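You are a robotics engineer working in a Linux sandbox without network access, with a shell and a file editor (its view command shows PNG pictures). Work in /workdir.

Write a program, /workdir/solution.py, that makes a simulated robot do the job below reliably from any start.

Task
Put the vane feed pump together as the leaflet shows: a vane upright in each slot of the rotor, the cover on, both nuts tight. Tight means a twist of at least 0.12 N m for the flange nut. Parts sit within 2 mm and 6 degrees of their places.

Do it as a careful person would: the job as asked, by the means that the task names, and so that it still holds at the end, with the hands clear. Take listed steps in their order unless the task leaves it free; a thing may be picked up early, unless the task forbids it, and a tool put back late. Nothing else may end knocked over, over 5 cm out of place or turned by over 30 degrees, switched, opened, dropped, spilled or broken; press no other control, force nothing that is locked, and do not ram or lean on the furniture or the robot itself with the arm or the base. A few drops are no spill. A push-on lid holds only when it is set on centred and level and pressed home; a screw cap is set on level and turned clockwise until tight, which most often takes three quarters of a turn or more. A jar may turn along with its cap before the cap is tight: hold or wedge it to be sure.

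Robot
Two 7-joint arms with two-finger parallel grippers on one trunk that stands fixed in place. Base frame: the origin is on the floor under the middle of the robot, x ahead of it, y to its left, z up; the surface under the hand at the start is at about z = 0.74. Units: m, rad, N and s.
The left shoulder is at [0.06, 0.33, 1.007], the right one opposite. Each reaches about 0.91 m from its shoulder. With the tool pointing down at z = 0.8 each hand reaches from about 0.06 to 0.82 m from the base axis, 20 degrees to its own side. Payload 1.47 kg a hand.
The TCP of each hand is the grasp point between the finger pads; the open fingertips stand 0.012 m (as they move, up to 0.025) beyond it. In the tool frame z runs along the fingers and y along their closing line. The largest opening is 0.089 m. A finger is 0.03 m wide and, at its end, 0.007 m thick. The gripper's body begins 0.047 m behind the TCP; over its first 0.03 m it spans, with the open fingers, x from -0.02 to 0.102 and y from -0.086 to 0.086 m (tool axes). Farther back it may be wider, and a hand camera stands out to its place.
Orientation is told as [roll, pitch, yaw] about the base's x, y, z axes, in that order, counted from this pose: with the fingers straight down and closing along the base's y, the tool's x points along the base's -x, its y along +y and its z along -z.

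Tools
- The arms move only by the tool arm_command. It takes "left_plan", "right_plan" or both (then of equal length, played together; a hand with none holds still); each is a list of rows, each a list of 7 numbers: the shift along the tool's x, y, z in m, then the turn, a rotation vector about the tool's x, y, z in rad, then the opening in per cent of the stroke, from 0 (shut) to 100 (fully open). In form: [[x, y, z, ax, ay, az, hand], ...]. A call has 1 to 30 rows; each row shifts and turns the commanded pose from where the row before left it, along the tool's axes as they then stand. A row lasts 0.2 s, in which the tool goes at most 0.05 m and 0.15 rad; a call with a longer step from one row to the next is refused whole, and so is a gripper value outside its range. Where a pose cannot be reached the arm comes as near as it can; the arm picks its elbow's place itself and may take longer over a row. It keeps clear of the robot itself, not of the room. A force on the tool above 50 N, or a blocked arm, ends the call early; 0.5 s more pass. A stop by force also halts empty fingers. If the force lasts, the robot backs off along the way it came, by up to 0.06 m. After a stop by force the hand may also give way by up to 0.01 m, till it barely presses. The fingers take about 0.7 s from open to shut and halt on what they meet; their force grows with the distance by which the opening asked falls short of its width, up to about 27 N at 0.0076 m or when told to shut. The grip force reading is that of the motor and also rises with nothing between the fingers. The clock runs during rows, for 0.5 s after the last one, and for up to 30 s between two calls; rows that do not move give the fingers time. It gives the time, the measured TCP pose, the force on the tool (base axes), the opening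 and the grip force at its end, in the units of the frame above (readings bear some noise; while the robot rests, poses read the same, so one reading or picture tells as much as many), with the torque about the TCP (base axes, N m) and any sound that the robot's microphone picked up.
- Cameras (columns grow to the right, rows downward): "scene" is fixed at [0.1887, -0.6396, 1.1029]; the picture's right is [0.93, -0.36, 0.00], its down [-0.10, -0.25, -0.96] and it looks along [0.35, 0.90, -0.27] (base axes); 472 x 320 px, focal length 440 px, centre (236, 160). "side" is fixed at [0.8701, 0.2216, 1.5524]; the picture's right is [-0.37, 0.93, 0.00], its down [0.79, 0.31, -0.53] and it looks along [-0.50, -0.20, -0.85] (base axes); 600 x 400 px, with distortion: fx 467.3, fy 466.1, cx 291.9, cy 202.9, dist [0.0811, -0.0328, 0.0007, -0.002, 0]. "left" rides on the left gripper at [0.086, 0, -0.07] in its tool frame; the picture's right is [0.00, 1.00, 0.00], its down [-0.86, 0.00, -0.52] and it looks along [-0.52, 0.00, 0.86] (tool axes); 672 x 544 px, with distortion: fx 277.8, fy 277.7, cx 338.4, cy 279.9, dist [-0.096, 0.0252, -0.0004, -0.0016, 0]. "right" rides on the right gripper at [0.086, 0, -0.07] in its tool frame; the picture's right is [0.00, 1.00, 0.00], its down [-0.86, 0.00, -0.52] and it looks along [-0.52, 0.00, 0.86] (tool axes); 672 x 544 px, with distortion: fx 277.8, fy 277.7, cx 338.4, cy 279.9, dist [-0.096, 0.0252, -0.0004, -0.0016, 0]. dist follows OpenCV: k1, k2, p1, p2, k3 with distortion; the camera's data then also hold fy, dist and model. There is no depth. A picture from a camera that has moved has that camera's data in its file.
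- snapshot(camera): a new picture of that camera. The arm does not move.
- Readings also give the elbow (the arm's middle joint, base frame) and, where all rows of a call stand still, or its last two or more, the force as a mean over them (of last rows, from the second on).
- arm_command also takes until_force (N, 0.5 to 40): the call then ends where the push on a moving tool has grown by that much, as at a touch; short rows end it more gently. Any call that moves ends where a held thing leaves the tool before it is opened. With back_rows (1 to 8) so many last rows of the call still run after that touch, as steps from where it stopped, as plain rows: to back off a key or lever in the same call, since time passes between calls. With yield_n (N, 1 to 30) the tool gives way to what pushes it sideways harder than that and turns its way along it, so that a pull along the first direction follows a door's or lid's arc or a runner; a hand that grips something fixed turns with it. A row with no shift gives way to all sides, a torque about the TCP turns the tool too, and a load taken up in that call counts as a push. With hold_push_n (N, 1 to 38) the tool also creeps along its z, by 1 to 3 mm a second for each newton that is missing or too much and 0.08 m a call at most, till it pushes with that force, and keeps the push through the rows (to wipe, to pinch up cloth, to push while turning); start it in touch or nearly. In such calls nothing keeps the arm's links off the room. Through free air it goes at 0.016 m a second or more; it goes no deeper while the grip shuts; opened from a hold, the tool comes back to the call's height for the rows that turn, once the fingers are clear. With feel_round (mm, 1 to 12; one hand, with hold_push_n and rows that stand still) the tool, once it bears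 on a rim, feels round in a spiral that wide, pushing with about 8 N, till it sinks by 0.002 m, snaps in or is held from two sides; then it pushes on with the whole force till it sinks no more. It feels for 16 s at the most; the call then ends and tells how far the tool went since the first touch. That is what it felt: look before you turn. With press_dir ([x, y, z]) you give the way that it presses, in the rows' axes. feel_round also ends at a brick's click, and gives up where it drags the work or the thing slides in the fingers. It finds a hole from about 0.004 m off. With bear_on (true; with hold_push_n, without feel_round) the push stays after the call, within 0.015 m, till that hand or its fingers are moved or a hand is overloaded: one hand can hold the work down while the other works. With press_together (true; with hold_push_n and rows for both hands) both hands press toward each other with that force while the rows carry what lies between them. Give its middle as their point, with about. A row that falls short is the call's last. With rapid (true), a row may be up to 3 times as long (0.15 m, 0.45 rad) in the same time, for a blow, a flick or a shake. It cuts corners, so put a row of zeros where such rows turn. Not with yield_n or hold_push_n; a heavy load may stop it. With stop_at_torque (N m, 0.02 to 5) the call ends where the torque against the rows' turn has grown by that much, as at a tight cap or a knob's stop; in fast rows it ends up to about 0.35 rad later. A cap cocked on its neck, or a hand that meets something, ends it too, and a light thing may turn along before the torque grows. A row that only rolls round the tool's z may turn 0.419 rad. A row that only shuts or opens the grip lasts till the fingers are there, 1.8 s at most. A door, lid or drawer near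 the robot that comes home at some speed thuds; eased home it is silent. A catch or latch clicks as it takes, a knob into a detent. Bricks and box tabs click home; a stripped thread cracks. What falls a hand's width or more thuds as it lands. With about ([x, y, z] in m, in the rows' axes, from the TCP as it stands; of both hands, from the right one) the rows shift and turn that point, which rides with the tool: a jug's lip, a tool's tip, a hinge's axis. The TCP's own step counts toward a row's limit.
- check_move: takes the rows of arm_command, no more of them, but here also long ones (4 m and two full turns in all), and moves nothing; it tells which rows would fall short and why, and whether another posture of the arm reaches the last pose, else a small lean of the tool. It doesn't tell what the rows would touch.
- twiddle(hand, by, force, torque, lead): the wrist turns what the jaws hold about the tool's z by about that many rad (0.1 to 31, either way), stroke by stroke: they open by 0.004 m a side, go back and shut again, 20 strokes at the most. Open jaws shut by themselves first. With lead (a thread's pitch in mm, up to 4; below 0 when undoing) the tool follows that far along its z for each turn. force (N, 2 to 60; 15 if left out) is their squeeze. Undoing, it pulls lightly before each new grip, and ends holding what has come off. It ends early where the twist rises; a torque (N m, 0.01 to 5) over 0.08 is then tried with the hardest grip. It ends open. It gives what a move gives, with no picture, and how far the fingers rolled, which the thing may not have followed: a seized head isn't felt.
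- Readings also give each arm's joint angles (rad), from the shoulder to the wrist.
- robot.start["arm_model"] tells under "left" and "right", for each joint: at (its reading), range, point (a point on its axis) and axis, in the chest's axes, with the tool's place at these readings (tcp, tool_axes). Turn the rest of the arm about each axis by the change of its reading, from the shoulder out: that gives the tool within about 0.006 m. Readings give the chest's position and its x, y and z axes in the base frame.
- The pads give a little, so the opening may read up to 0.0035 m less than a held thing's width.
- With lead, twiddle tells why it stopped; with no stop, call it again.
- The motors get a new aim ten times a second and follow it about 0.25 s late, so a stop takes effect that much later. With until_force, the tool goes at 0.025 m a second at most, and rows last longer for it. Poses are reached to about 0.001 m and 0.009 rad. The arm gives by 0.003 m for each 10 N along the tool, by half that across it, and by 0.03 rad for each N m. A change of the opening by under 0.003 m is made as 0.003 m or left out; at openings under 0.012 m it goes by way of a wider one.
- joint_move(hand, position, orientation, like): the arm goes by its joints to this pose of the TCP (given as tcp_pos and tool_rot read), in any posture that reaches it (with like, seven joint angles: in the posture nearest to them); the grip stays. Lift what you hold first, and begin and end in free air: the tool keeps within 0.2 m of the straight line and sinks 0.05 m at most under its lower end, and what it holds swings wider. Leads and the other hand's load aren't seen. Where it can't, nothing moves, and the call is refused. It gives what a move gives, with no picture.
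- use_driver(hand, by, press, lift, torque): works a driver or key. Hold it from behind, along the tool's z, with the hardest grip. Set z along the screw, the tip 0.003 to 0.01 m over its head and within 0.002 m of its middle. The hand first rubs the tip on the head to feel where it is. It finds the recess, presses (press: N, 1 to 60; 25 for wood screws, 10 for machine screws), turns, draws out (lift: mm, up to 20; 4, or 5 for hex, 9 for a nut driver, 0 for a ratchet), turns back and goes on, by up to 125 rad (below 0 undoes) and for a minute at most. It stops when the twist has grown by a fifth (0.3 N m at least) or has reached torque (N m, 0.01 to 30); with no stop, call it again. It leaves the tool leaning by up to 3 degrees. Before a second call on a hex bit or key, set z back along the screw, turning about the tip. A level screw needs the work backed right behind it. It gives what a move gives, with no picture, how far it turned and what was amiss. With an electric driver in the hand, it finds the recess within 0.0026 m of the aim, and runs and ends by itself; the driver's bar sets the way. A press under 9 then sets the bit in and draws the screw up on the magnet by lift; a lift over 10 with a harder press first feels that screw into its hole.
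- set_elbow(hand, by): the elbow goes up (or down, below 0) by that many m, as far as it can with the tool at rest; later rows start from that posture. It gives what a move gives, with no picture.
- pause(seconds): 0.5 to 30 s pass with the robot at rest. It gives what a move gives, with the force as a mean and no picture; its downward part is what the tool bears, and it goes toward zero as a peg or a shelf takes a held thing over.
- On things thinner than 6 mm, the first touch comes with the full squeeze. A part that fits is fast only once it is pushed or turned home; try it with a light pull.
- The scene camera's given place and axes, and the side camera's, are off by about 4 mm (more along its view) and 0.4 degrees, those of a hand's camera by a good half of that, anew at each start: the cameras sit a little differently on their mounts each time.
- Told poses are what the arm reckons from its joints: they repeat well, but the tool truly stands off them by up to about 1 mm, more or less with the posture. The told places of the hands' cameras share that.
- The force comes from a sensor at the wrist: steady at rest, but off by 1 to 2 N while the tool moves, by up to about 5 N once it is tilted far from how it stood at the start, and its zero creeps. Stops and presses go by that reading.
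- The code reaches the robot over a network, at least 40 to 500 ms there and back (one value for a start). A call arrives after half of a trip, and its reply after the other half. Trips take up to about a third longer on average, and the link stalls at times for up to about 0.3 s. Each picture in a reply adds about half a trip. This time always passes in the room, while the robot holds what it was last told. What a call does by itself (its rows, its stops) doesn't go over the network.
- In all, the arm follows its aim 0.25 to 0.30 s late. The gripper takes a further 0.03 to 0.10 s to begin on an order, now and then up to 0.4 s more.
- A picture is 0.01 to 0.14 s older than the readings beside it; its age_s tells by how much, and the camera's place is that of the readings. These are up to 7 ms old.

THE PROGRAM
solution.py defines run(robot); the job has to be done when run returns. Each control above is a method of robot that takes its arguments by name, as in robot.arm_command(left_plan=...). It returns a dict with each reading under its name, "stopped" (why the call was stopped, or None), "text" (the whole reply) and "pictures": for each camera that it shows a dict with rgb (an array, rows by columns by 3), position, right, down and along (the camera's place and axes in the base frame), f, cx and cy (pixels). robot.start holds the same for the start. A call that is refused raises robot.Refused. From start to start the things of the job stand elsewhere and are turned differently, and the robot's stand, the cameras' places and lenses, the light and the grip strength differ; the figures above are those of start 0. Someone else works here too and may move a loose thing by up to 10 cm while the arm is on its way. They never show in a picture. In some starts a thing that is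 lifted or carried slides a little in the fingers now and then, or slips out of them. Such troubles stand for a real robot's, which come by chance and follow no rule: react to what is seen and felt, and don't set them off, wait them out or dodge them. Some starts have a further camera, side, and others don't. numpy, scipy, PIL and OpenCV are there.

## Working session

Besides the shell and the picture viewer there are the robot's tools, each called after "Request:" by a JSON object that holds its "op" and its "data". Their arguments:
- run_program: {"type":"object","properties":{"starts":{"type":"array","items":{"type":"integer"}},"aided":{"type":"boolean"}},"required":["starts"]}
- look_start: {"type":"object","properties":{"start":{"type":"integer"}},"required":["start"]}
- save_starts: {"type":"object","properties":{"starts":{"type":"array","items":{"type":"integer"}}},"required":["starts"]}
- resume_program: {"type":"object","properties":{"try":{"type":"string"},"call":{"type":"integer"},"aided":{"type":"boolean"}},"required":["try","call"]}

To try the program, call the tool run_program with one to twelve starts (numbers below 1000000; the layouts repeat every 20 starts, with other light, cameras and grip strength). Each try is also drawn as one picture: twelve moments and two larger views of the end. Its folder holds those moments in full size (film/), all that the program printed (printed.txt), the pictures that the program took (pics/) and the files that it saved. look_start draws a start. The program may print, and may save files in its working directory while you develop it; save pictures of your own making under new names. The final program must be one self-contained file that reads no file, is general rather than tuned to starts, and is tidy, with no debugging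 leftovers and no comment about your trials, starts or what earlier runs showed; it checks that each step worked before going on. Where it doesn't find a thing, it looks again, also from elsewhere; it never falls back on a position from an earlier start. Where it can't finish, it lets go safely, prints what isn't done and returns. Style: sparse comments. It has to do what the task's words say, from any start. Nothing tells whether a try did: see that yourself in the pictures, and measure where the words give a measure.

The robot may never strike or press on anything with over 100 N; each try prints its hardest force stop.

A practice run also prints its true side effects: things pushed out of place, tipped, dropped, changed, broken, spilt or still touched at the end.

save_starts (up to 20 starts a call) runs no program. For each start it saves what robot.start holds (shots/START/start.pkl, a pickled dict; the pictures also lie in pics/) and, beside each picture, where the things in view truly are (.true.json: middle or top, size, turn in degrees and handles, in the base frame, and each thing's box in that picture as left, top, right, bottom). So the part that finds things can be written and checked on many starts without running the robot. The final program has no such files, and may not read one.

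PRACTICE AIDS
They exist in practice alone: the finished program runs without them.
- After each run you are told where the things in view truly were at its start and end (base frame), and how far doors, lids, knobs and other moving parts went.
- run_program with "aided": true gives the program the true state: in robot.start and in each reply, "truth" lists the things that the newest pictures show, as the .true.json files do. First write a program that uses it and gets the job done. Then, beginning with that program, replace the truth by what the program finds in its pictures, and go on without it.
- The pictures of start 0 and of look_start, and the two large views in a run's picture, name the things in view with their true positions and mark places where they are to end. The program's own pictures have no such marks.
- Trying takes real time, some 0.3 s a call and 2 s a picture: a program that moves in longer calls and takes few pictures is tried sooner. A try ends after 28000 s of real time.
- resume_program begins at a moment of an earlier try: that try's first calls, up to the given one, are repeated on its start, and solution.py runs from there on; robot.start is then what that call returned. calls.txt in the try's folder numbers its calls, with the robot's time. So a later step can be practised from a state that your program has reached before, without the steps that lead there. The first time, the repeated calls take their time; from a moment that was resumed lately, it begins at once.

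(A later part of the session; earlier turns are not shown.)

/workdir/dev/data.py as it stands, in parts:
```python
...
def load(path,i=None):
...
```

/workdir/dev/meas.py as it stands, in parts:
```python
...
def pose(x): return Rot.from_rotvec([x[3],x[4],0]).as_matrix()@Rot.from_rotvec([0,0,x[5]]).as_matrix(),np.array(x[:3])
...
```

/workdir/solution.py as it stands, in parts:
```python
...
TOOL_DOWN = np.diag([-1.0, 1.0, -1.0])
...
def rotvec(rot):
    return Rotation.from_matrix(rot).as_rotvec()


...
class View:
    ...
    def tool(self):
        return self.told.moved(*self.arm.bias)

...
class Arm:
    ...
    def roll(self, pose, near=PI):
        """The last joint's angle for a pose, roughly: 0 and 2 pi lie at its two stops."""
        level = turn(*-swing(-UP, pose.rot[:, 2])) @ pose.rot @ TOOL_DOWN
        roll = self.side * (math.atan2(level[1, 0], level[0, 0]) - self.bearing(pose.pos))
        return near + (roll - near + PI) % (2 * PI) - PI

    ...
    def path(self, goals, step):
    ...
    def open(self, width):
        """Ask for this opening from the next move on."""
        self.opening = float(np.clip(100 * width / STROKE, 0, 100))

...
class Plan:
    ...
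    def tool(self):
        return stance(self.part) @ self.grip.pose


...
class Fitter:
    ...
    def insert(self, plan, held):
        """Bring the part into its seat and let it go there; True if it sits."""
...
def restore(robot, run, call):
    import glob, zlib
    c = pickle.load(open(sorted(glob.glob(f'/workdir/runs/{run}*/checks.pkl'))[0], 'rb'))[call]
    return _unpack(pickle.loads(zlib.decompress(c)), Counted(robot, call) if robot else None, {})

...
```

Request:
{"op": "run_program", "data": {"starts": [27,29,31,32,35,37]}}

```text
start 27: the program ran to its end; ended at 970 s after 316 calls; force stops 0; side effects: none; picture: runs/015_start27/film.png
truly, at the start (base frame, m): liner ring middle [0.52, 0.085, 0.761], turned -180.0 degrees; slotted rotor middle [0.382, 0.045, 0.755], turned 166.0 degrees; bronze vane middle [0.439, 0.108, 0.761], turned -131.0 degrees; bronze vane middle [0.386, -0.173, 0.743], turned -104.0 degrees; bronze vane middle [0.443, -0.188, 0.761], turned -51.0 degrees; bronze vane middle [0.51, -0.134, 0.761], turned 32.0 degrees; feed pump cover middle [0.412, -0.093, 0.77], turned 67.0 degrees; flange nut middle [0.514, -0.193, 0.758], turned 0.0 degrees; flange nut middle [0.384, 0.099, 0.746], turned -118.0 degrees; folded grey t-shirt middle [0.523, 0.351, 0.769], turned -89.0 degrees; folded grey t-shirt middle [0.541, 0.356, 0.749], turned -91.0 degrees; feed pump housing middle [0.545, -0.025, 0.795], turned -90.0 degrees; short job board middle [0.51, -0.025, 0.746], turned -90.0 degrees; brown carton left bottom flap middle [0.425, -0.345, 0.748], turned to 0.0 degrees (shut 90.0, open 0.0); brown carton left wall middle [0.51, -0.345, 0.748], turned to 2.0 degrees (shut 90.0, open 0.0); brown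 carton front bottom flap middle [0.421, -0.375, 0.742], turned to 0.0 degrees (shut 90.0, open 0.0)
truly, at the end (base frame, m): liner ring middle [0.545, -0.025, 0.811], turned -123.0 degrees; slotted rotor middle [0.548, -0.025, 0.811], turned -178.0 degrees; bronze vane middle [0.562, -0.025, 0.811], turned -179.0 degrees; bronze vane middle [0.547, -0.01, 0.811], turned 91.0 degrees; bronze vane middle [0.534, -0.025, 0.811], turned 2.0 degrees; bronze vane middle [0.548, -0.039, 0.811], turned 88.0 degrees; feed pump cover middle [0.545, -0.025, 0.83], turned 89.0 degrees; flange nut middle [0.545, 0.018, 0.828], turned -59.0 degrees; flange nut middle [0.545, -0.068, 0.828], turned -85.0 degrees; brown carton left bottom flap middle [0.425, -0.345, 0.748], turned to 0.0 degrees (shut 90.0, open 0.0); brown carton front bottom flap middle [0.421, -0.375, 0.742], turned to 0.0 degrees (shut 90.0, open 0.0); folded grey t-shirt middle [0.523, 0.351, 0.769], turned -89.0 degrees; brown carton left wall middle [0.51, -0.345, 0.748], turned to 2.0 degrees (shut 90.0, open 0.0); brown carton back bottom flap middle [0.421, -0.525, 0.751], turned to 0.0 degrees (shut 90.0, open 0.0); brown carton middle [0.51, -0.375, 0.742], turned -90.0 degrees; folded grey t-shirt middle [0.541, 0.356, 0.749], turned -91.0 degrees
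truly, parts that move: brown carton left bottom flap turns from 90 (shut) to 0 (open) degrees: 0 at the start, 0 to 0 on the way, 0 at the end; brown carton left wall turns from 90 (shut) to 0 (open) degrees: 2 at the start, 2 to 2 on the way, 2 at the end; brown carton front bottom flap turns from 90 (shut) to 0 (open) degrees: 0 at the start, 0 to 0 on the way, 0 at the end; brown carton left top flap turns from 90 (shut) to 0 (open) degrees: 0 at the start, 0 to 0 on the way, 0 at the end; brown carton back bottom flap turns from 90 (shut) to 0 (open) degrees: 0 at the start, 0 to 0 on the way, 0 at the end; brown carton front top flap turns from 90 (shut) to 0 (open) degrees: 0 at the start, 0 to 0 on the way, 0 at the end
DONE 316

start 29: the program ran to its end; ended at 881 s after 325 calls; force stops 0; side effects: none; picture: runs/015_start29/film.png
truly, at the start (base frame, m): liner ring middle [0.539, 0.149, 0.761], turned 78.0 degrees; slotted rotor middle [0.375, 0.108, 0.761], turned -31.0 degrees; bronze vane middle [0.394, -0.196, 0.746], turned 81.0 degrees; bronze vane middle [0.59, -0.161, 0.749], turned 79.0 degrees; bronze vane middle [0.418, 0.21, 0.761], turned -166.0 degrees; bronze vane middle [0.336, -0.16, 0.749], turned -43.0 degrees; feed pump cover middle [0.346, -0.016, 0.77], turned -179.0 degrees; flange nut middle [0.456, 0.167, 0.758], turned -4.0 degrees; flange nut middle [0.588, -0.067, 0.746], turned -91.0 degrees; brown carton left bottom flap middle [0.375, -0.295, 0.748], turned to 0.0 degrees (shut 90.0, open 0.0); feed pump housing middle [0.495, 0.025, 0.795], turned -90.0 degrees; brown carton left wall middle [0.46, -0.295, 0.748], turned to 2.0 degrees (shut 90.0, open 0.0); short job board middle [0.46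, 0.025, 0.746], turned -90.0 degrees; brown carton front bottom flap middle [0.371, -0.325, 0.742], turned to 0.0 degrees (shut 90.0, open 0.0); brown carton middle [0.46, -0.325, 0.742], turned -90.0 degrees; brown carton left top flap middle [0.545, -0.295, 0.748], turned to 0.0 degrees (shut 90.0, open 0.0)
truly, at the end (base frame, m): liner ring middle [0.495, 0.025, 0.811], turned 57.0 degrees; slotted rotor middle [0.498, 0.025, 0.811], turned -91.0 degrees; bronze vane middle [0.498, 0.01, 0.811], turned 89.0 degrees; bronze vane middle [0.484, 0.025, 0.811], turned 179.0 degrees; bronze vane middle [0.512, 0.025, 0.811], turned 180.0 degrees; bronze vane middle [0.498, 0.039, 0.811], turned -90.0 degrees; feed pump cover middle [0.495, 0.025, 0.83], turned 90.0 degrees; flange nut middle [0.495, 0.068, 0.828], turned -115.0 degrees; flange nut middle [0.495, -0.018, 0.828], turned -52.0 degrees; brown carton left bottom flap middle [0.375, -0.295, 0.748], turned to 0.0 degrees (shut 90.0, open 0.0); brown carton front bottom flap middle [0.371, -0.325, 0.742], turned to 0.0 degrees (shut 90.0, open 0.0); folded grey t-shirt middle [0.473, 0.401, 0.769], turned -89.0 degrees; brown carton back bottom flap middle [0.371, -0.475, 0.751], turned to 0.0 degrees (shut 90.0, open 0.0); folded grey t-shirt middle [0.491, 0.406, 0.749], turned -91.0 degrees; brown carton left wall middle [0.46, -0.295, 0.748], turned to 2.0 degrees (shut 90.0, open 0.0); brown carton middle [0.46, -0.325, 0.742], turned -90.0 degrees
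truly, parts that move: brown carton left bottom flap turns from 90 (shut) to 0 (open) degrees: 0 at the start, 0 to 0 on the way, 0 at the end; brown carton left wall turns from 90 (shut) to 0 (open) degrees: 2 at the start, 2 to 2 on the way, 2 at the end; brown carton front bottom flap turns from 90 (shut) to 0 (open) degrees: 0 at the start, 0 to 0 on the way, 0 at the end; brown carton left top flap turns from 90 (shut) to 0 (open) degrees: 0 at the start, 0 to 0 on the way, 0 at the end; brown carton front top flap turns from 90 (shut) to 0 (open) degrees: 0 at the start, 0 to 0 on the way, 0 at the end; brown carton back bottom flap turns from 90 (shut) to 0 (open) degrees: 0 at the start, 0 to 0 on the way, 0 at the end
DONE 325

start 31: the program ran to its end; ended at 798 s after 317 calls; force stops 0; side effects: none; picture: runs/015_start31/film.png
truly, at the start (base frame, m): liner ring middle [0.489, 0.232, 0.761], turned -143.0 degrees; slotted rotor middle [0.405, 0.227, 0.761], turned 100.0 degrees; bronze vane middle [0.288, 0.053, 0.743], turned -91.0 degrees; bronze vane middle [0.281, 0.217, 0.749], turned 164.0 degrees; bronze vane middle [0.52, -0.147, 0.749], turned -159.0 degrees; bronze vane middle [0.359, 0.042, 0.761], turned -87.0 degrees; feed pump cover middle [0.47, -0.065, 0.77], turned -90.0 degrees; flange nut middle [0.4, 0.18, 0.758], turned 120.0 degrees; flange nut middle [0.317, -0.15, 0.746], turned 89.0 degrees; brown carton left wall middle [0.41, -0.245, 0.748], turned to 2.0 degrees (shut 90.0, open 0.0); brown carton left top flap middle [0.495, -0.245, 0.748], turned to 0.0 degrees (shut 90.0, open 0.0); brown carton middle [0.41, -0.275, 0.742], turned -90.0 degrees; brown carton left bottom flap middle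 [0.325, -0.245, 0.748], turned to 0.0 degrees (shut 90.0, open 0.0); brown carton front top flap middle [0.499, -0.275, 0.742], turned to 0.0 degrees (shut 90.0, open 0.0); brown carton front bottom flap middle [0.321, -0.275, 0.742], turned to 0.0 degrees (shut 90.0, open 0.0); feed pump housing middle [0.445, 0.075, 0.795], turned -90.0 degrees
truly, at the end (base frame, m): liner ring middle [0.445, 0.074, 0.811], turned -174.0 degrees; slotted rotor middle [0.448, 0.075, 0.811], turned -1.0 degrees; bronze vane middle [0.434, 0.075, 0.811], turned -1.0 degrees; bronze vane middle [0.462, 0.075, 0.811], turned 179.0 degrees; bronze vane middle [0.448, 0.089, 0.811], turned -94.0 degrees; bronze vane middle [0.448, 0.061, 0.811], turned -90.0 degrees; feed pump cover middle [0.445, 0.075, 0.83], turned -91.0 degrees; flange nut middle [0.445, 0.118, 0.828], turned 4.0 degrees; flange nut middle [0.445, 0.032, 0.828], turned 98.0 degrees; brown carton back bottom flap middle [0.321, -0.425, 0.751], turned to 0.0 degrees (shut 90.0, open 0.0); folded grey t-shirt middle [0.423, 0.451, 0.769], turned -89.0 degrees; brown carton back wall middle [0.41, -0.425, 0.751], turned to 178.0 degrees (shut 90.0, open 0.0); brown carton front bottom flap middle [0.321, -0.275, 0.742], turned to 0.0 degrees (shut 90.0, open 0.0); brown carton left bottom flap middle [0.325, -0.245, 0.748], turned to 0.0 degrees (shut 90.0, open 0.0); folded grey t-shirt middle [0.44, 0.456, 0.749], turned -91.0 degrees; brown carton middle [0.41, -0.275, 0.742], turned -90.0 degrees
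truly, parts that move: brown carton left wall turns from 90 (shut) to 0 (open) degrees: 2 at the start, 2 to 2 on the way, 2 at the end; brown carton left top flap turns from 90 (shut) to 0 (open) degrees: 0 at the start, 0 to 0 on the way, 0 at the end; brown carton left bottom flap turns from 90 (shut) to 0 (open) degrees: 0 at the start, 0 to 0 on the way, 0 at the end; brown carton front top flap turns from 90 (shut) to 0 (open) degrees: 0 at the start, 0 to 0 on the way, 0 at the end; brown carton front bottom flap turns from 90 (shut) to 0 (open) degrees: 0 at the start, 0 to 0 on the way, 0 at the end; brown carton back bottom flap turns from 90 (shut) to 0 (open) degrees: 0 at the start, 0 to 0 on the way, 0 at the end; brown carton back wall turns from 90 (shut) to 0 (open) degrees: 178 at the start, 178 to 178 on the way, 178 at the end
DONE 317

start 32: the program ran to its end; ended at 467 s after 269 calls; force stops 0; side effects: none; picture: runs/015_start32/film.png
truly, at the start (base frame, m): liner ring middle [0.586, 0.17, 0.756], turned 25.0 degrees; slotted rotor middle [0.334, 0.107, 0.755], turned -163.0 degrees; bronze vane middle [0.444, 0.191, 0.761], turned 161.0 degrees; bronze vane middle [0.379, 0.094, 0.761], turned -133.0 degrees; bronze vane middle [0.354, -0.076, 0.761], turned -151.0 degrees; bronze vane middle [0.415, -0.205, 0.743], turned -17.0 degrees; feed pump cover middle [0.528, -0.176, 0.77], turned 178.0 degrees; flange nut middle [0.38, 0.182, 0.758], turned -167.0 degrees; flange nut middle [0.409, 0.102, 0.758], turned 72.0 degrees; brown carton left wall middle [0.46, -0.295, 0.748], turned to 2.0 degrees (shut 90.0, open 0.0); brown carton left bottom flap middle [0.375, -0.295, 0.748], turned to 0.0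 degrees (shut 90.0, open 0.0); brown carton middle [0.46, -0.325, 0.742], turned -90.0 degrees; brown carton left top flap middle [0.545, -0.295, 0.748], turned to 0.0 degrees (shut 90.0, open 0.0); brown carton front bottom flap middle [0.371, -0.325, 0.742], turned to 0.0 degrees (shut 90.0, open 0.0); feed pump housing middle [0.495, 0.025, 0.795], turned -90.0 degrees; brown carton front top flap middle [0.549, -0.325, 0.742], turned to 0.0 degrees (shut 90.0, open 0.0)
truly, at the end (base frame, m): liner ring middle [0.495, 0.025, 0.811], turned -31.0 degrees; slotted rotor middle [0.497, 0.025, 0.811], turned 180.0 degrees; bronze vane middle [0.511, 0.025, 0.811], turned -178.0 degrees; bronze vane middle [0.484, 0.025, 0.811], turned 180.0 degrees; bronze vane middle [0.498, 0.011, 0.811], turned -90.0 degrees; bronze vane middle [0.477, 0.166, 0.755], turned -21.0 degrees; feed pump cover middle [0.528, -0.176, 0.77], turned 178.0 degrees; flange nut middle [0.38, 0.182, 0.758], turned -167.0 degrees; flange nut middle [0.409, 0.102, 0.758], turned 72.0 degrees; feed pump housing middle [0.495, 0.025, 0.795], turned -90.0 degrees; short job board middle [0.46, 0.025, 0.746], turned -90.0 degrees; folded grey t-shirt middle [0.473, 0.401, 0.769], turned -89.0 degrees; feed pump leaflet middle [0.78, -0.043, 0.873], turned -79.0 degrees; folded grey t-shirt middle [0.491, 0.406, 0.749], turned -91.0 degrees; red washing basket middle [0.8, 0.415, 0.79], turned -90.0 degrees; brown carton left top flap middle [0.545, -0.295, 0.748], turned to 0.0 degrees (shut 90.0, open 0.0)
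truly, parts that move: brown carton left wall turns from 90 (shut) to 0 (open) degrees: 2 at the start, 2 to 2 on the way, 2 at the end; brown carton left bottom flap turns from 90 (shut) to 0 (open) degrees: 0 at the start, 0 to 0 on the way, 0 at the end; brown carton left top flap turns from 90 (shut) to 0 (open) degrees: 0 at the start, 0 to 0 on the way, 0 at the end; brown carton front bottom flap turns from 90 (shut) to 0 (open) degrees: 0 at the start, 0 to 0 on the way, 0 at the end; brown carton front top flap turns from 90 (shut) to 0 (open) degrees: 0 at the start, 0 to 0 on the way, 0 at the end; brown carton back bottom flap turns from 90 (shut) to 0 (open) degrees: 0 at the start, 0 to 0 on the way, 0 at the end
TROUBLE Trouble('the vane cannot be gripped where it lies')

start 35: the program ran to its end; ended at 342 s after 214 calls; force stops 0; side effects: none; picture: runs/015_start35/film.png
truly, at the start (base frame, m): liner ring middle [0.517, 0.104, 0.761], turned -32.0 degrees; slotted rotor middle [0.43, 0.101, 0.761], turned 83.0 degrees; bronze vane middle [0.281, 0.051, 0.749], turned -31.0 degrees; bronze vane middle [0.529, -0.03, 0.749], turned -173.0 degrees; bronze vane middle [0.284, 0.167, 0.743], turned 64.0 degrees; bronze vane middle [0.347, -0.123, 0.761], turned 68.0 degrees; feed pump cover middle [0.438, -0.174, 0.77], turned 28.0 degrees; flange nut middle [0.328, -0.074, 0.758], turned 28.0 degrees; flange nut middle [0.368, 0.139, 0.758], turned 41.0 degrees; feed pump housing middle [0.445, -0.025, 0.795], turned -90.0 degrees; folded grey t-shirt middle [0.423, 0.351, 0.769], turned -89.0 degrees; short job board middle [0.41, -0.025, 0.746], turned -90.0 degrees; folded grey t-shirt middle [0.441, 0.356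, 0.749], turned -91.0 degrees; brown carton left wall middle [0.41, -0.345, 0.748], turned to 2.0 degrees (shut 90.0, open 0.0); brown carton left top flap middle [0.495, -0.345, 0.748], turned to 0.0 degrees (shut 90.0, open 0.0); brown carton left bottom flap middle [0.325, -0.345, 0.748], turned to 0.0 degrees (shut 90.0, open 0.0)
truly, at the end (base frame, m): liner ring middle [0.446, -0.025, 0.811], turned -46.0 degrees; slotted rotor middle [0.447, -0.025, 0.811], turned 0.0 degrees; bronze vane middle [0.461, -0.025, 0.811], turned 0.0 degrees; bronze vane middle [0.434, -0.025, 0.811], turned 180.0 degrees; bronze vane middle [0.445, -0.151, 0.77], turned 104.0 degrees; bronze vane middle [0.447, -0.039, 0.811], turned 91.0 degrees; feed pump cover middle [0.438, -0.174, 0.77], turned 28.0 degrees; flange nut middle [0.328, -0.074, 0.758], turned 28.0 degrees; flange nut middle [0.368, 0.139, 0.758], turned 41.0 degrees; folded grey t-shirt middle [0.423, 0.351, 0.769], turned -89.0 degrees; folded grey t-shirt middle [0.441, 0.356, 0.749], turned -91.0 degrees; brown carton left bottom flap middle [0.325, -0.345, 0.748], turned to 0.0 degrees (shut 90.0, open 0.0); brown carton front bottom flap middle [0.321, -0.375, 0.742], turned to 0.0 degrees (shut 90.0, open 0.0); brown carton left wall middle [0.41, -0.345, 0.748], turned to 2.0 degrees (shut 90.0, open 0.0); brown carton middle [0.41, -0.375, 0.742], turned -90.0 degrees; brown carton back bottom flap middle [0.321, -0.525, 0.751], turned to 0.0 degrees (shut 90.0, open 0.0)
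truly, parts that move: brown carton left wall turns from 90 (shut) to 0 (open) degrees: 2 at the start, 2 to 2 on the way, 2 at the end; brown carton left top flap turns from 90 (shut) to 0 (open) degrees: 0 at the start, 0 to 0 on the way, 0 at the end; brown carton left bottom flap turns from 90 (shut) to 0 (open) degrees: 0 at the start, 0 to 0 on the way, 0 at the end; brown carton front bottom flap turns from 90 (shut) to 0 (open) degrees: 0 at the start, 0 to 0 on the way, 0 at the end; brown carton front top flap turns from 90 (shut) to 0 (open) degrees: 0 at the start, 0 to 0 on the way, 0 at the end; brown carton back bottom flap turns from 90 (shut) to 0 (open) degrees: 0 at the start, 0 to 0 on the way, 0 at the end; brown carton back wall turns from 90 (shut) to 0 (open) degrees: 178 at the start, 178 to 178 on the way, 178 at the end
TROUBLE Trouble('no vane is to be found')

start 37: the program ran to its end; ended at 508 s after 323 calls; force stops 0; side effects: none; picture: runs/015_start37/film.png
truly, at the start (base frame, m): liner ring middle [0.489, 0.217, 0.761], turned -136.0 degrees; slotted rotor middle [0.402, 0.234, 0.761], turned 95.0 degrees; bronze vane middle [0.631, 0.028, 0.749], turned 36.0 degrees; bronze vane middle [0.381, 0.118, 0.749], turned -121.0 degrees; bronze vane middle [0.528, -0.119, 0.761], turned 72.0 degrees; bronze vane middle [0.57, -0.131, 0.761], turned -161.0 degrees; feed pump cover middle [0.407, 0.018, 0.77], turned 65.0 degrees; flange nut middle [0.385, -0.119, 0.748], turned 76.0 degrees; flange nut middle [0.445, -0.15, 0.748], turned 88.0 degrees; brown carton left bottom flap middle [0.425, -0.245, 0.748], turned to 0.0 degrees (shut 90.0, open 0.0); brown carton left wall middle [0.51, -0.245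, 0.748], turned to 2.0 degrees (shut 90.0, open 0.0); brown carton front bottom flap middle [0.421, -0.275, 0.742], turned to 0.0 degrees (shut 90.0, open 0.0); brown carton middle [0.51, -0.275, 0.742], turned -90.0 degrees; brown carton left top flap middle [0.595, -0.245, 0.748], turned to 0.0 degrees (shut 90.0, open 0.0); brown carton front top flap middle [0.599, -0.275, 0.742], turned to 0.0 degrees (shut 90.0, open 0.0); brown carton back bottom flap middle [0.421, -0.425, 0.751], turned to 0.0 degrees (shut 90.0, open 0.0)
truly, at the end (base frame, m): liner ring middle [0.545, 0.075, 0.811], turned -173.0 degrees; slotted rotor middle [0.548, 0.075, 0.811], turned 90.0 degrees; bronze vane middle [0.548, 0.089, 0.811], turned 91.0 degrees; bronze vane middle [0.562, 0.075, 0.811], turned -180.0 degrees; bronze vane middle [0.548, 0.061, 0.811], turned 91.0 degrees; bronze vane middle [0.533, 0.075, 0.811], turned -179.0 degrees; feed pump cover middle [0.545, 0.076, 0.83], turned 90.0 degrees; flange nut middle [0.545, 0.032, 0.835], turned 31.0 degrees; flange nut middle [0.445, -0.15, 0.748], turned -75.0 degrees; brown carton left bottom flap middle [0.425, -0.245, 0.748], turned to 0.0 degrees (shut 90.0, open 0.0); brown carton left wall middle [0.51, -0.245, 0.748], turned to 2.0 degrees (shut 90.0, open 0.0); brown carton front bottom flap middle [0.421, -0.275, 0.742], turned to 0.0 degrees (shut 90.0, open 0.0); feed pump housing middle [0.545, 0.075, 0.795], turned -90.0 degrees; short job board middle [0.51, 0.075, 0.746], turned -90.0 degrees; brown carton middle [0.51, -0.275, 0.742], turned -90.0 degrees; brown carton left top flap middle [0.595, -0.245, 0.748], turned to 0.0 degrees (shut 90.0, open 0.0)
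truly, parts that move: brown carton left bottom flap turns from 90 (shut) to 0 (open) degrees: 0 at the start, 0 to 0 on the way, 0 at the end; brown carton left wall turns from 90 (shut) to 0 (open) degrees: 2 at the start, 2 to 2 on the way, 2 at the end; brown carton front bottom flap turns from 90 (shut) to 0 (open) degrees: 0 at the start, 0 to 0 on the way, 0 at the end; brown carton left top flap turns from 90 (shut) to 0 (open) degrees: 0 at the start, 0 to 0 on the way, 0 at the end; brown carton front top flap turns from 90 (shut) to 0 (open) degrees: 0 at the start, 0 to 0 on the way, 0 at the end; brown carton back bottom flap turns from 90 (shut) to 0 (open) degrees: 0 at the start, 0 to 0 on the way, 0 at the end; brown carton back wall turns from 90 (shut) to 0 (open) degrees: 178 at the start, 178 to 178 on the way, 178 at the end
TROUBLE Trouble('the flange nut does not go in')
```

```bash
cd /workdir/dev; for s in 27 29 31 32 35 37; do echo "== $s"; ./lg 015_start$s 'LOST|!|not there|gone|rather|felt|refused|plan_s|Trouble:'; done
```

```text
== 27
<135>VANE plan_stand left [386.46 -173.71 742.94] cost 0.96 grip 0 lift 0.0
 !186 arm_command {'stopped': 'stopped in row 3 (left hand): the held thing left the tool; the commanded pose is now the measured one', 'stopped in row 3 (left hand)': 'the held thing left the tool; the commanded pose is now the m
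<186><187> LOST 0.0 [544.99 -24.5 889.78]
 !234 arm_command {'stopped': 'stopped in row 2 (right hand): it sank and bears again, or is held from two sides; the commanded pose is now the measured one', 'the right tool went since the first touch': [-0.0008, 0.0022, -0.0088]
 felt [2.36 -1.39 -9.84 -0.32 -0. -0.1] 2]
== 29
<136>VANE plan_shift right [393.17 -195.12 745.43] cost 4.28 grip 4.0 lift 0.0
VANE plan_shift left [393.53 -194.42 745.5] cost 5.6 grip 4.0 lift 0.0
VANE plan_stand right [420. -113. 757.5] cost 1.09 grip 0 lift 0.0
== 31
<136>VANE plan_stand right [287.72 53.03 742.96] cost 0.75 grip 0 lift 0.0
 !218 arm_command {'stopped': 'stopped in row 2 (right hand): it sank and bears again, or is held from two sides; the commanded pose is now the measured one', 'the right tool went since the first touch': [-0.0004, -0.0005, -0.0005
 felt [0.6 -0.89 -7.24 -0.45 1.54 0.24] 
<227>FLANGE NUT plan_shift right [317.41 -149.26 745.9] cost 7.34 grip 6.0 lift 0.0
== 32
<121> !122 arm_command {'stopped': 'stopped in row 5 (left hand): the held thing left the tool; the commanded pose is now the measured one', 'heard': 'thud', 'stopped in row 5 (left hand)': 'the held thing left the tool; the comma
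<122> LOST 0.0 [428.23 -28.1 891.51]
VANE plan_stand left [375.29 -45.6 755.] cost 0.32 grip 0 lift 0.0
[v31] not there [-1.82 -0.03 2.27 -0. 2.85 0.] 0.12
VANE plan_stand left [407.08 -92.84 755.] cost 0.32 grip 0 lift 0.0
<143> !144 arm_command {'stopped': 'stopped in row 4 (left hand): the held thing left the tool; the commanded pose is now the measured one', 'heard': 'thud', 'stopped in row 4 (left hand)': 'the held thing left the tool; the comma
<145> LOST 0.0 [464.13 11.5 857.01]
VANE plan_stand left [451.46 -89.86 755.] cost 0.51 grip 0 lift 0.0
 !162 arm_command {'stopped': 'stopped in row 3 (left hand): the held thing left the tool; the commanded pose is now the measured one', 'heard': 'thud', 'stopped in row 3 (left hand)': 'the held thing left the tool; the commanded 
<165> LOST 0.0 [465.23 11.6 856.81]
VANE plan_stand left [450.69 -54.14 755.] cost 1.03 grip 0.5 lift 0.0
<215>VANE plan_shift right [414.55 -205. 742.96] cost 8.82 grip 6.8 lift 0.0
VANE plan_stand right [472. 166. 755.] cost 0.68 grip 0 lift 0.0
VANE plan_stand right [476.12 165.55 753.83] cost 3.66 grip 2.8 lift 0.0
VANE plan_shift left [475.98 165.03 752.86] cost 6.1 grip 4.0 lift 0.0
VANE plan_shift left [476.11 166.09 752.12] cost 6.36 grip 4.0 lift 0.0
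<run_path>.Trouble: the vane cannot be gripped where it lies
== 35
<135>VANE plan_stand right [283.74 167.83 742.94] cost 1.19 grip 0 lift 0.0
<145>refused it found no way there; nothing moved
VANE plan_stand right [445. 116. 755.] cost 0.34 grip 0 lift 0.0
<164> !166 joint_move {'stopped': 'stopped (right hand): the held thing left the tool; the commanded pose is now the measured one', 'heard': 'thud', 'stopped (right hand)': 'the held thing left the tool; the commanded pose is now 
<167> LOST 0.0 [434. -28.7 857.01]
<run_path>.Trouble: no vane is to be found
== 37
<122>[v28] in hand [0.45 0.23 -0.94 -3.93 -0.22 -0.1] 0.84 rather than [0.01 0.38 -0.24 -0.77 -0.06 0.45] 0.67
<181>FLANGE NUT plan_stand right [385.93 -117.91 748.49] cost 0.77 grip 0 lift 0.0
<222>FLANGE NUT plan_shift right [445.15 -149.32 747.97] cost 4.8 grip 4.0 lift 0.0
FLANGE NUT plan_shift left [444.64 -149.81 747.48] cost 6.5 grip 4.9 lift 0.0
FLANGE NUT plan_shift left [446.86 -151.9 747.56] cost 8.21 grip 4.0 lift 0.0
<243>[v48] not there [-0.67 0.61 3.59 -0. 5.01 -0.86] 0.46
FLANGE NUT plan_shift right [446.51 -158.73 748.03] cost 7.13 grip 4.0 lift 0.0
FLANGE NUT plan_shift right [445.69 -158.93 748.19] cost 8.35 grip 4.0 lift 0.0
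FLANGE NUT plan_shift left [445.94 -159.31 747.64] cost 9.77 grip 4.0 lift 0.0
FLANGE NUT plan_shift left [445.88 -158.71 748.37] cost 11.09 grip 4.0 lift 0.0
FLANGE NUT plan_shift left [447.09 -158.86 748.75] cost 13.25 grip 6.7 lift 0.0
<284>[v57] not there [-1.44 0.1 0.56 -0. -5.41 0.93] 0.35
FLANGE NUT plan_shift left [445.01 -149.59 748.04] cost 13.28 grip 6.7 lift 0.0
FLANGE NUT plan_shift right [445.02 -149.96 748.5] cost 14.17 grip 4.0 lift 0.0
FLANGE NUT plan_shift right [444.45 -150.42 747.86] cost 16.06 grip 6.8 lift 0.0
FLANGE NUT plan_shift left [444.52 -150.01 747.04] cost 15.78 grip 4.0 lift 0.0
<run_path>.Trouble: the flange nut does not go in
```

```bash
cd /workdir/dev; ./lg 015_start32 '<112>' 90 | cut -c1-170
```

```text
<112>VANE plan_fit left [353.2 -75.42 760.97] cost 0.47 grip 0.0 lift 8.11
<112>[v26] locate [-0.23 -0.17 -0.05 0. 0. -5.14] 0.73
[v27] locate [-0.02 0.11 -0.57 -0. 0. 2.94] 0.8
 at part [-0.07 0.03 0.23 0.11 -0. -0.07] False
 gripped 5.9 6.0 [-0.1 -0.5 -0.4]
<121> !122 arm_command {'stopped': 'stopped in row 5 (left hand): the held thing left the tool; the commanded pose is now the measured one', 'heard': 'thud', 'stopped in 
<122> LOST 0.0 [428.23 -28.1 891.51]
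[v28][v29] spot vane [375.29 -45.6 755.] 90.0 0.72
VANE plan_stand left [375.29 -45.6 755.] cost 0.32 grip 0 lift 0.0
<128>[v30] locate [0.1 -0.37 -0.14 -0. 0.34 0.] 0.8
[v31] not there [-1.82 -0.03 2.27 -0. 2.85 0.] 0.12
 spot vane [407.08 -92.84 755.] 90.0 0.69
VANE plan_stand left [407.08 -92.84 755.] cost 0.32 grip 0 lift 0.0
<134>[v32] locate [-0.11 -0.27 -0.51 0. -1.87 0.] 0.69
[v33] locate [0.21 -0.25 0.51 -0. 1.12 -0.] 0.86
 at part [-0.14 0.61 0.36 -0. -0.17 -0.01] False
 gripped 11.5 11.0 [0.2 -0.7 -0.6]
<143> !144 arm_command {'stopped': 'stopped in row 4 (left hand): the held thing left the tool; the commanded pose is now the measured one', 'heard': 'thud', 'stopped in 
<145> LOST 0.0 [464.13 11.5 857.01]
repose [0.6 0.15 0.07 1.82 -0.01 1.18 0.01] [0.05 -0.27 -0.41 -0.11 -0.11 0.08] False
[v34][v35] spot vane [451.46 -89.86 755.] 90.0 0.9
VANE plan_stand left [451.46 -89.86 755.] cost 0.51 grip 0 lift 0.0
<153>[v36] locate [0.37 -0.35 0.36 0. -0.53 0.] 0.81
[v37] locate [-0.06 -0.6 0.39 0. 0.52 0.] 0.78
 at part [0.19 -0.21 0.63 0. 0. 0.04] False
 gripped 11.2 11.0 [0.1 -0.8 -0.4]
 !162 arm_command {'stopped': 'stopped in row 3 (left hand): the held thing left the tool; the commanded pose is now the measured one', 'heard': 'thud', 'stopped in row 3
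<162>repose [-0.13 0.48 1.33 2.4 -2. 1.76 2.42] [-0.11 -0.1 -0.34 0.01 -0.16 0.08] False
<165> LOST 0.0 [465.23 11.6 856.81]
repose [0.62 0.15 0.04 1.82 -0.01 1.17 0.01] [0.17 -0.19 -0.21 -0. -0.11 -0.03] False
[v38][v39] spot vane [450.69 -54.14 755.] 90.0 0.87
VANE plan_stand left [450.69 -54.14 755.] cost 1.03 grip 0.5 lift 0.0
<173>[v40] locate [-0.14 -0.32 0.45 -0. -0.14 0.] 0.77
[v41] locate [0.13 -0.38 -0.2 -0. -0.24 -0.] 0.85
 at part [0.16 0.24 0.19 0.29 0. 0.11] False
 gripped 11.5 11.0 [0.2 -0.6 -0.3]
<182>repose [-0.19 0.61 1.41 2.42 -2.08 1.88 2.38] [0.21 -0.21 0.1 -0.23 0.07 -0.09] False
 set down [0.42 -0.13 -0.01 0.11 -0.11 0.19] True [0.4 -1.3 0.] 11.2
repose [0.66 0.15 0.01 1.82 -0. 1.17 0.] [0.52 -0.15 -0.01 0. -0.11 0.12] False
VANE plan_fit left [487.41 15.99 829.] cost 0.28 grip 0.0 lift 8.11
<192>[v42] locate [-1.1 0.52 -0.19 -0. -0. -1.03] 0.87
[v43] locate [0.05 0.04 -0.38 -0.01 -0. 0.31] 0.9
 at part [-0.04 0.25 0.1 0.34 0.12 0.16] False
 gripped 5.9 6.0 [0.2 -0.6 -0.6]
<201>[v44] in hand [-0.11 -0. -0.33 -0.02 0.52 0.03] 0.84
 housing [-0.1 0.11 -0.03 -0.01 -0.01 -0.03] 0.74
 rotor [0.03 0.09 0.01 -0. 0. 0.39] 0.69
 stray [0.03 -0.11 0.]
 down [0.14 0.07 -7.95 -0.02 0.11 0.14] False [0.1 -0.7 0.4] 5.9
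 nudged [0.8 0.69 7.42 0. -0.41 -0.11] False [-0.3 -1. -0.3]
 pressed -0.25 True [0. 0.1 0.8] 0.0
[v45] check [0.82 -0.5 0.03 -0.03 0.13 -3.87] 0.74 0.77 [[1. 0. 0. 0.]]
<215>VANE plan_shift right [414.55 -205. 742.96] cost 8.82 grip 6.8 lift 0.0
<215>[v46] locate [-0.18 -0.32 0.54 -0. 0.74 0.] 0.76
[v47] locate [-0.11 -0.71 -0.2 0. -1.13 0.] 0.83
 at part [0.14 -0.72 0.25 -0.16 0. 0.26] False
 gripped 11.5 11.0 [1.2 -0.3 0.5]
<225> set down [-0.12 1.13 1.41 0.01 0.29 0.45] True [1.3 -0.2 0.1] 11.5
VANE plan_stand right [472. 166. 755.] cost 0.68 grip 0 lift 0.0
<231>[v48] locate [4.39 -0.41 -0.26 -0. -4.24 -0.] 0.79
[v49] locate [-0.35 -0.76 -0.45 -0. -0.83 -0.] 0.84
 at part [-28.64 -5.93 -114.15 16.08 -13.76 -102.33] False
VANE plan_stand right [476.12 165.55 753.83] cost 3.66 grip 2.8 lift 0.0
<241>[v50] locate [0.55 -0.37 0.49 -0. 0.97 -0.] 0.89
[v51] locate [-0.5 -0.6 0.04 -0. -0. -0.] 0.89
 at part [-7.25 50.39 -68.92 6.91 9.6 32.98] False
VANE plan_shift left [475.98 165.03 752.86] cost 6.1 grip 4.0 lift 0.0
<250>[v52] locate [0.1 -0.33 -1.19 -0. 1.85 -0.] 0.84
[v53] locate [-0.36 -0.4 0.14 0. -1.8 -0.] 0.78
 at part [-65.59 -1.69 -98.49 -1.17 18. -1.68] False
VANE plan_shift left [476.11 166.09 752.12] cost 6.36 grip 4.0 lift 0.0
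<260>[v54] locate [0.23 -0.3 -0.47 -0. 0.53 0.] 0.92
[v55] locate [-0.21 -0.32 -0.13 -0. -0.38 0.] 0.87
 at part [14.32 -0.81 -97.72 -0.36 -1.2 0.25] False
Traceback (most recent call last):
 File "solution.py", line 1591, in run
 fitter.assemble()
 ~~~~~~~~~~~~~~~^^
 File "solution.py", line 1483, in assemble
 self.finish()
 ~~~~~~~~~~~^^
 File "solution.py", line 1487, in finish
 self.fit(shape)
 ~~~~~~~~^^^^^^^
 File "solution.py", line 1581, in outer
 return inner(self, *a)
 File "solution.py", line 1447, in fit
 raise Trouble(f"the {NAMES[shape]} cannot be gripped where it lies")
<run_path>.Trouble: the vane cannot be gripped where it lies
```

```bash
cd /workdir/dev; sed -n 228,262p ../runs/015_start32/calls.txt | tr '\n' ';'; cat > t_x.py <<'EOF'
import sys; sys.path.insert(0,'/workdir')
from solution import *
import solution as S
np.set_printoptions(precision=2,suppress=True,linewidth=200)
L=pickle.load(open('/workdir/runs/015_start32/views.pkl','rb'))
for k in range(46,56): print(k,L[k]['hand'],L[k]['pos']*1000,L[k]['joints'], np.degrees(rotvec(L[k]['rot']@TOOL_DOWN)))
for c in (231,241,250,260):
    f,name,plan=restore(None,'015_start32',c)
    print(name,plan.tool.pos*1000,np.degrees(rotvec(plan.tool.rot@TOOL_DOWN)),plan.arm.roll(plan.tool),plan.part.leaning,plan.part.pose.rot.round(2).tolist())
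EOF
python3 t_x.py
```

```text
228 398.0 s arm_command;229 399.4 s arm_command;230 400.8 s arm_command;231 402.1 s arm_command;232 406.4 s arm_command;233 407.3 s arm_command;234 407.6 s snapshot;235 409.6 s arm_command;236 409.8 s snapshot;237 411.1 s arm_command;238 412.3 s arm_command;239 413.4 s arm_command;240 414.8 s arm_command;241 415.8 s arm_command;242 417.9 s arm_command;243 418.1 s snapshot;244 420.1 s arm_command;245 420.4 s snapshot;246 421.6 s arm_command;247 428.3 s arm_command;248 432.1 s arm_command;249 433.4 s arm_command;250 434.4 s arm_command;251 436.0 s arm_command;252 438.6 s arm_command;253 438.8 s snapshot;254 440.6 s arm_command;255 440.8 s snapshot;256 442.1 s arm_command;257 445.4 s arm_command;258 446.6 s arm_command;259 448.0 s arm_command;260 448.9 s arm_command;261 451.5 s arm_command;262 451.8 s snapshot;46 right [ 411.4  -254.7   891.47] [ 2.52  0.38 -2.33  2.53  0.35  0.91 -1.58] [ -0.08   0.27 -93.22]
47 right [ 416.7  -203.1   792.47] [ 2.48 -0.09 -2.33  2.6   0.96  0.6  -2.23] [ 25.23  24.41 -89.72]
48 right [482.5  183.6  899.47] [ 3.06 -1.3  -1.57  1.56 -1.38  1.24  1.43] [  10.01   28.38 -173.84]
49 right [482.7  183.   900.07] [ 3.06 -1.31 -1.55  1.56 -1.39  1.25  1.46] [   9.56   28.97 -175.87]
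50 right [485.2  169.8  909.77] [ 3.06 -1.22 -1.61  1.54 -1.28  1.26  1.49] [ -8.4  -24.12 176.27]
51 right [486.2  169.5  910.17] [ 3.06 -1.22 -1.61  1.53 -1.28  1.27  1.48] [ -8.32 -24.4  176.76]
52 left [430.53 188.1  897.11] [ 0.24 -0.21  0.12  2.51  0.07  0.75 -0.01] [ -7.76   3.25 161.25]
53 left [435.03 184.9  893.31] [ 0.24 -0.13  0.13  2.4   0.04  0.85  0.01] [ -0.38   1.22 161.11]
54 left [433.03 186.1  900.01] [ 0.24 -0.15  0.13  2.42  0.04  0.86 -0.  ] [ -1.21   1.12 160.47]
55 left [473.33 170.5  878.61] [ 0.24 -0.11  0.13  2.53  0.04  0.44 -0.02] [-21.7    4.25 157.74]
take [468.3  153.54 778.19] [ 0.    0.   73.45] 5.871341106403033 False [[0.96, 0.0, -0.28], [-0.28, 0.0, -0.96], [0.0, 1.0, 0.0]]
take [483.65 176.14 777.03] [  -0.     -0.   -125.38] 3.062592857836883 False [[0.93, 0.0, -0.37], [-0.37, 0.0, -0.93], [-0.0, 1.0, 0.0]]
take [466.42 170.56 781.47] [ 23.84  -4.34 157.73] 3.154517103332953 False [[0.94, 0.0, -0.35], [-0.35, 0.0, -0.94], [-0.0, 1.0, 0.0]]
take [486.95 163.94 780.74] [-23.85   4.33 157.78] 3.1524899260614188 False [[0.94, 0.0, -0.35], [-0.35, 0.0, -0.94], [-0.0, 1.0, 0.0]]
```

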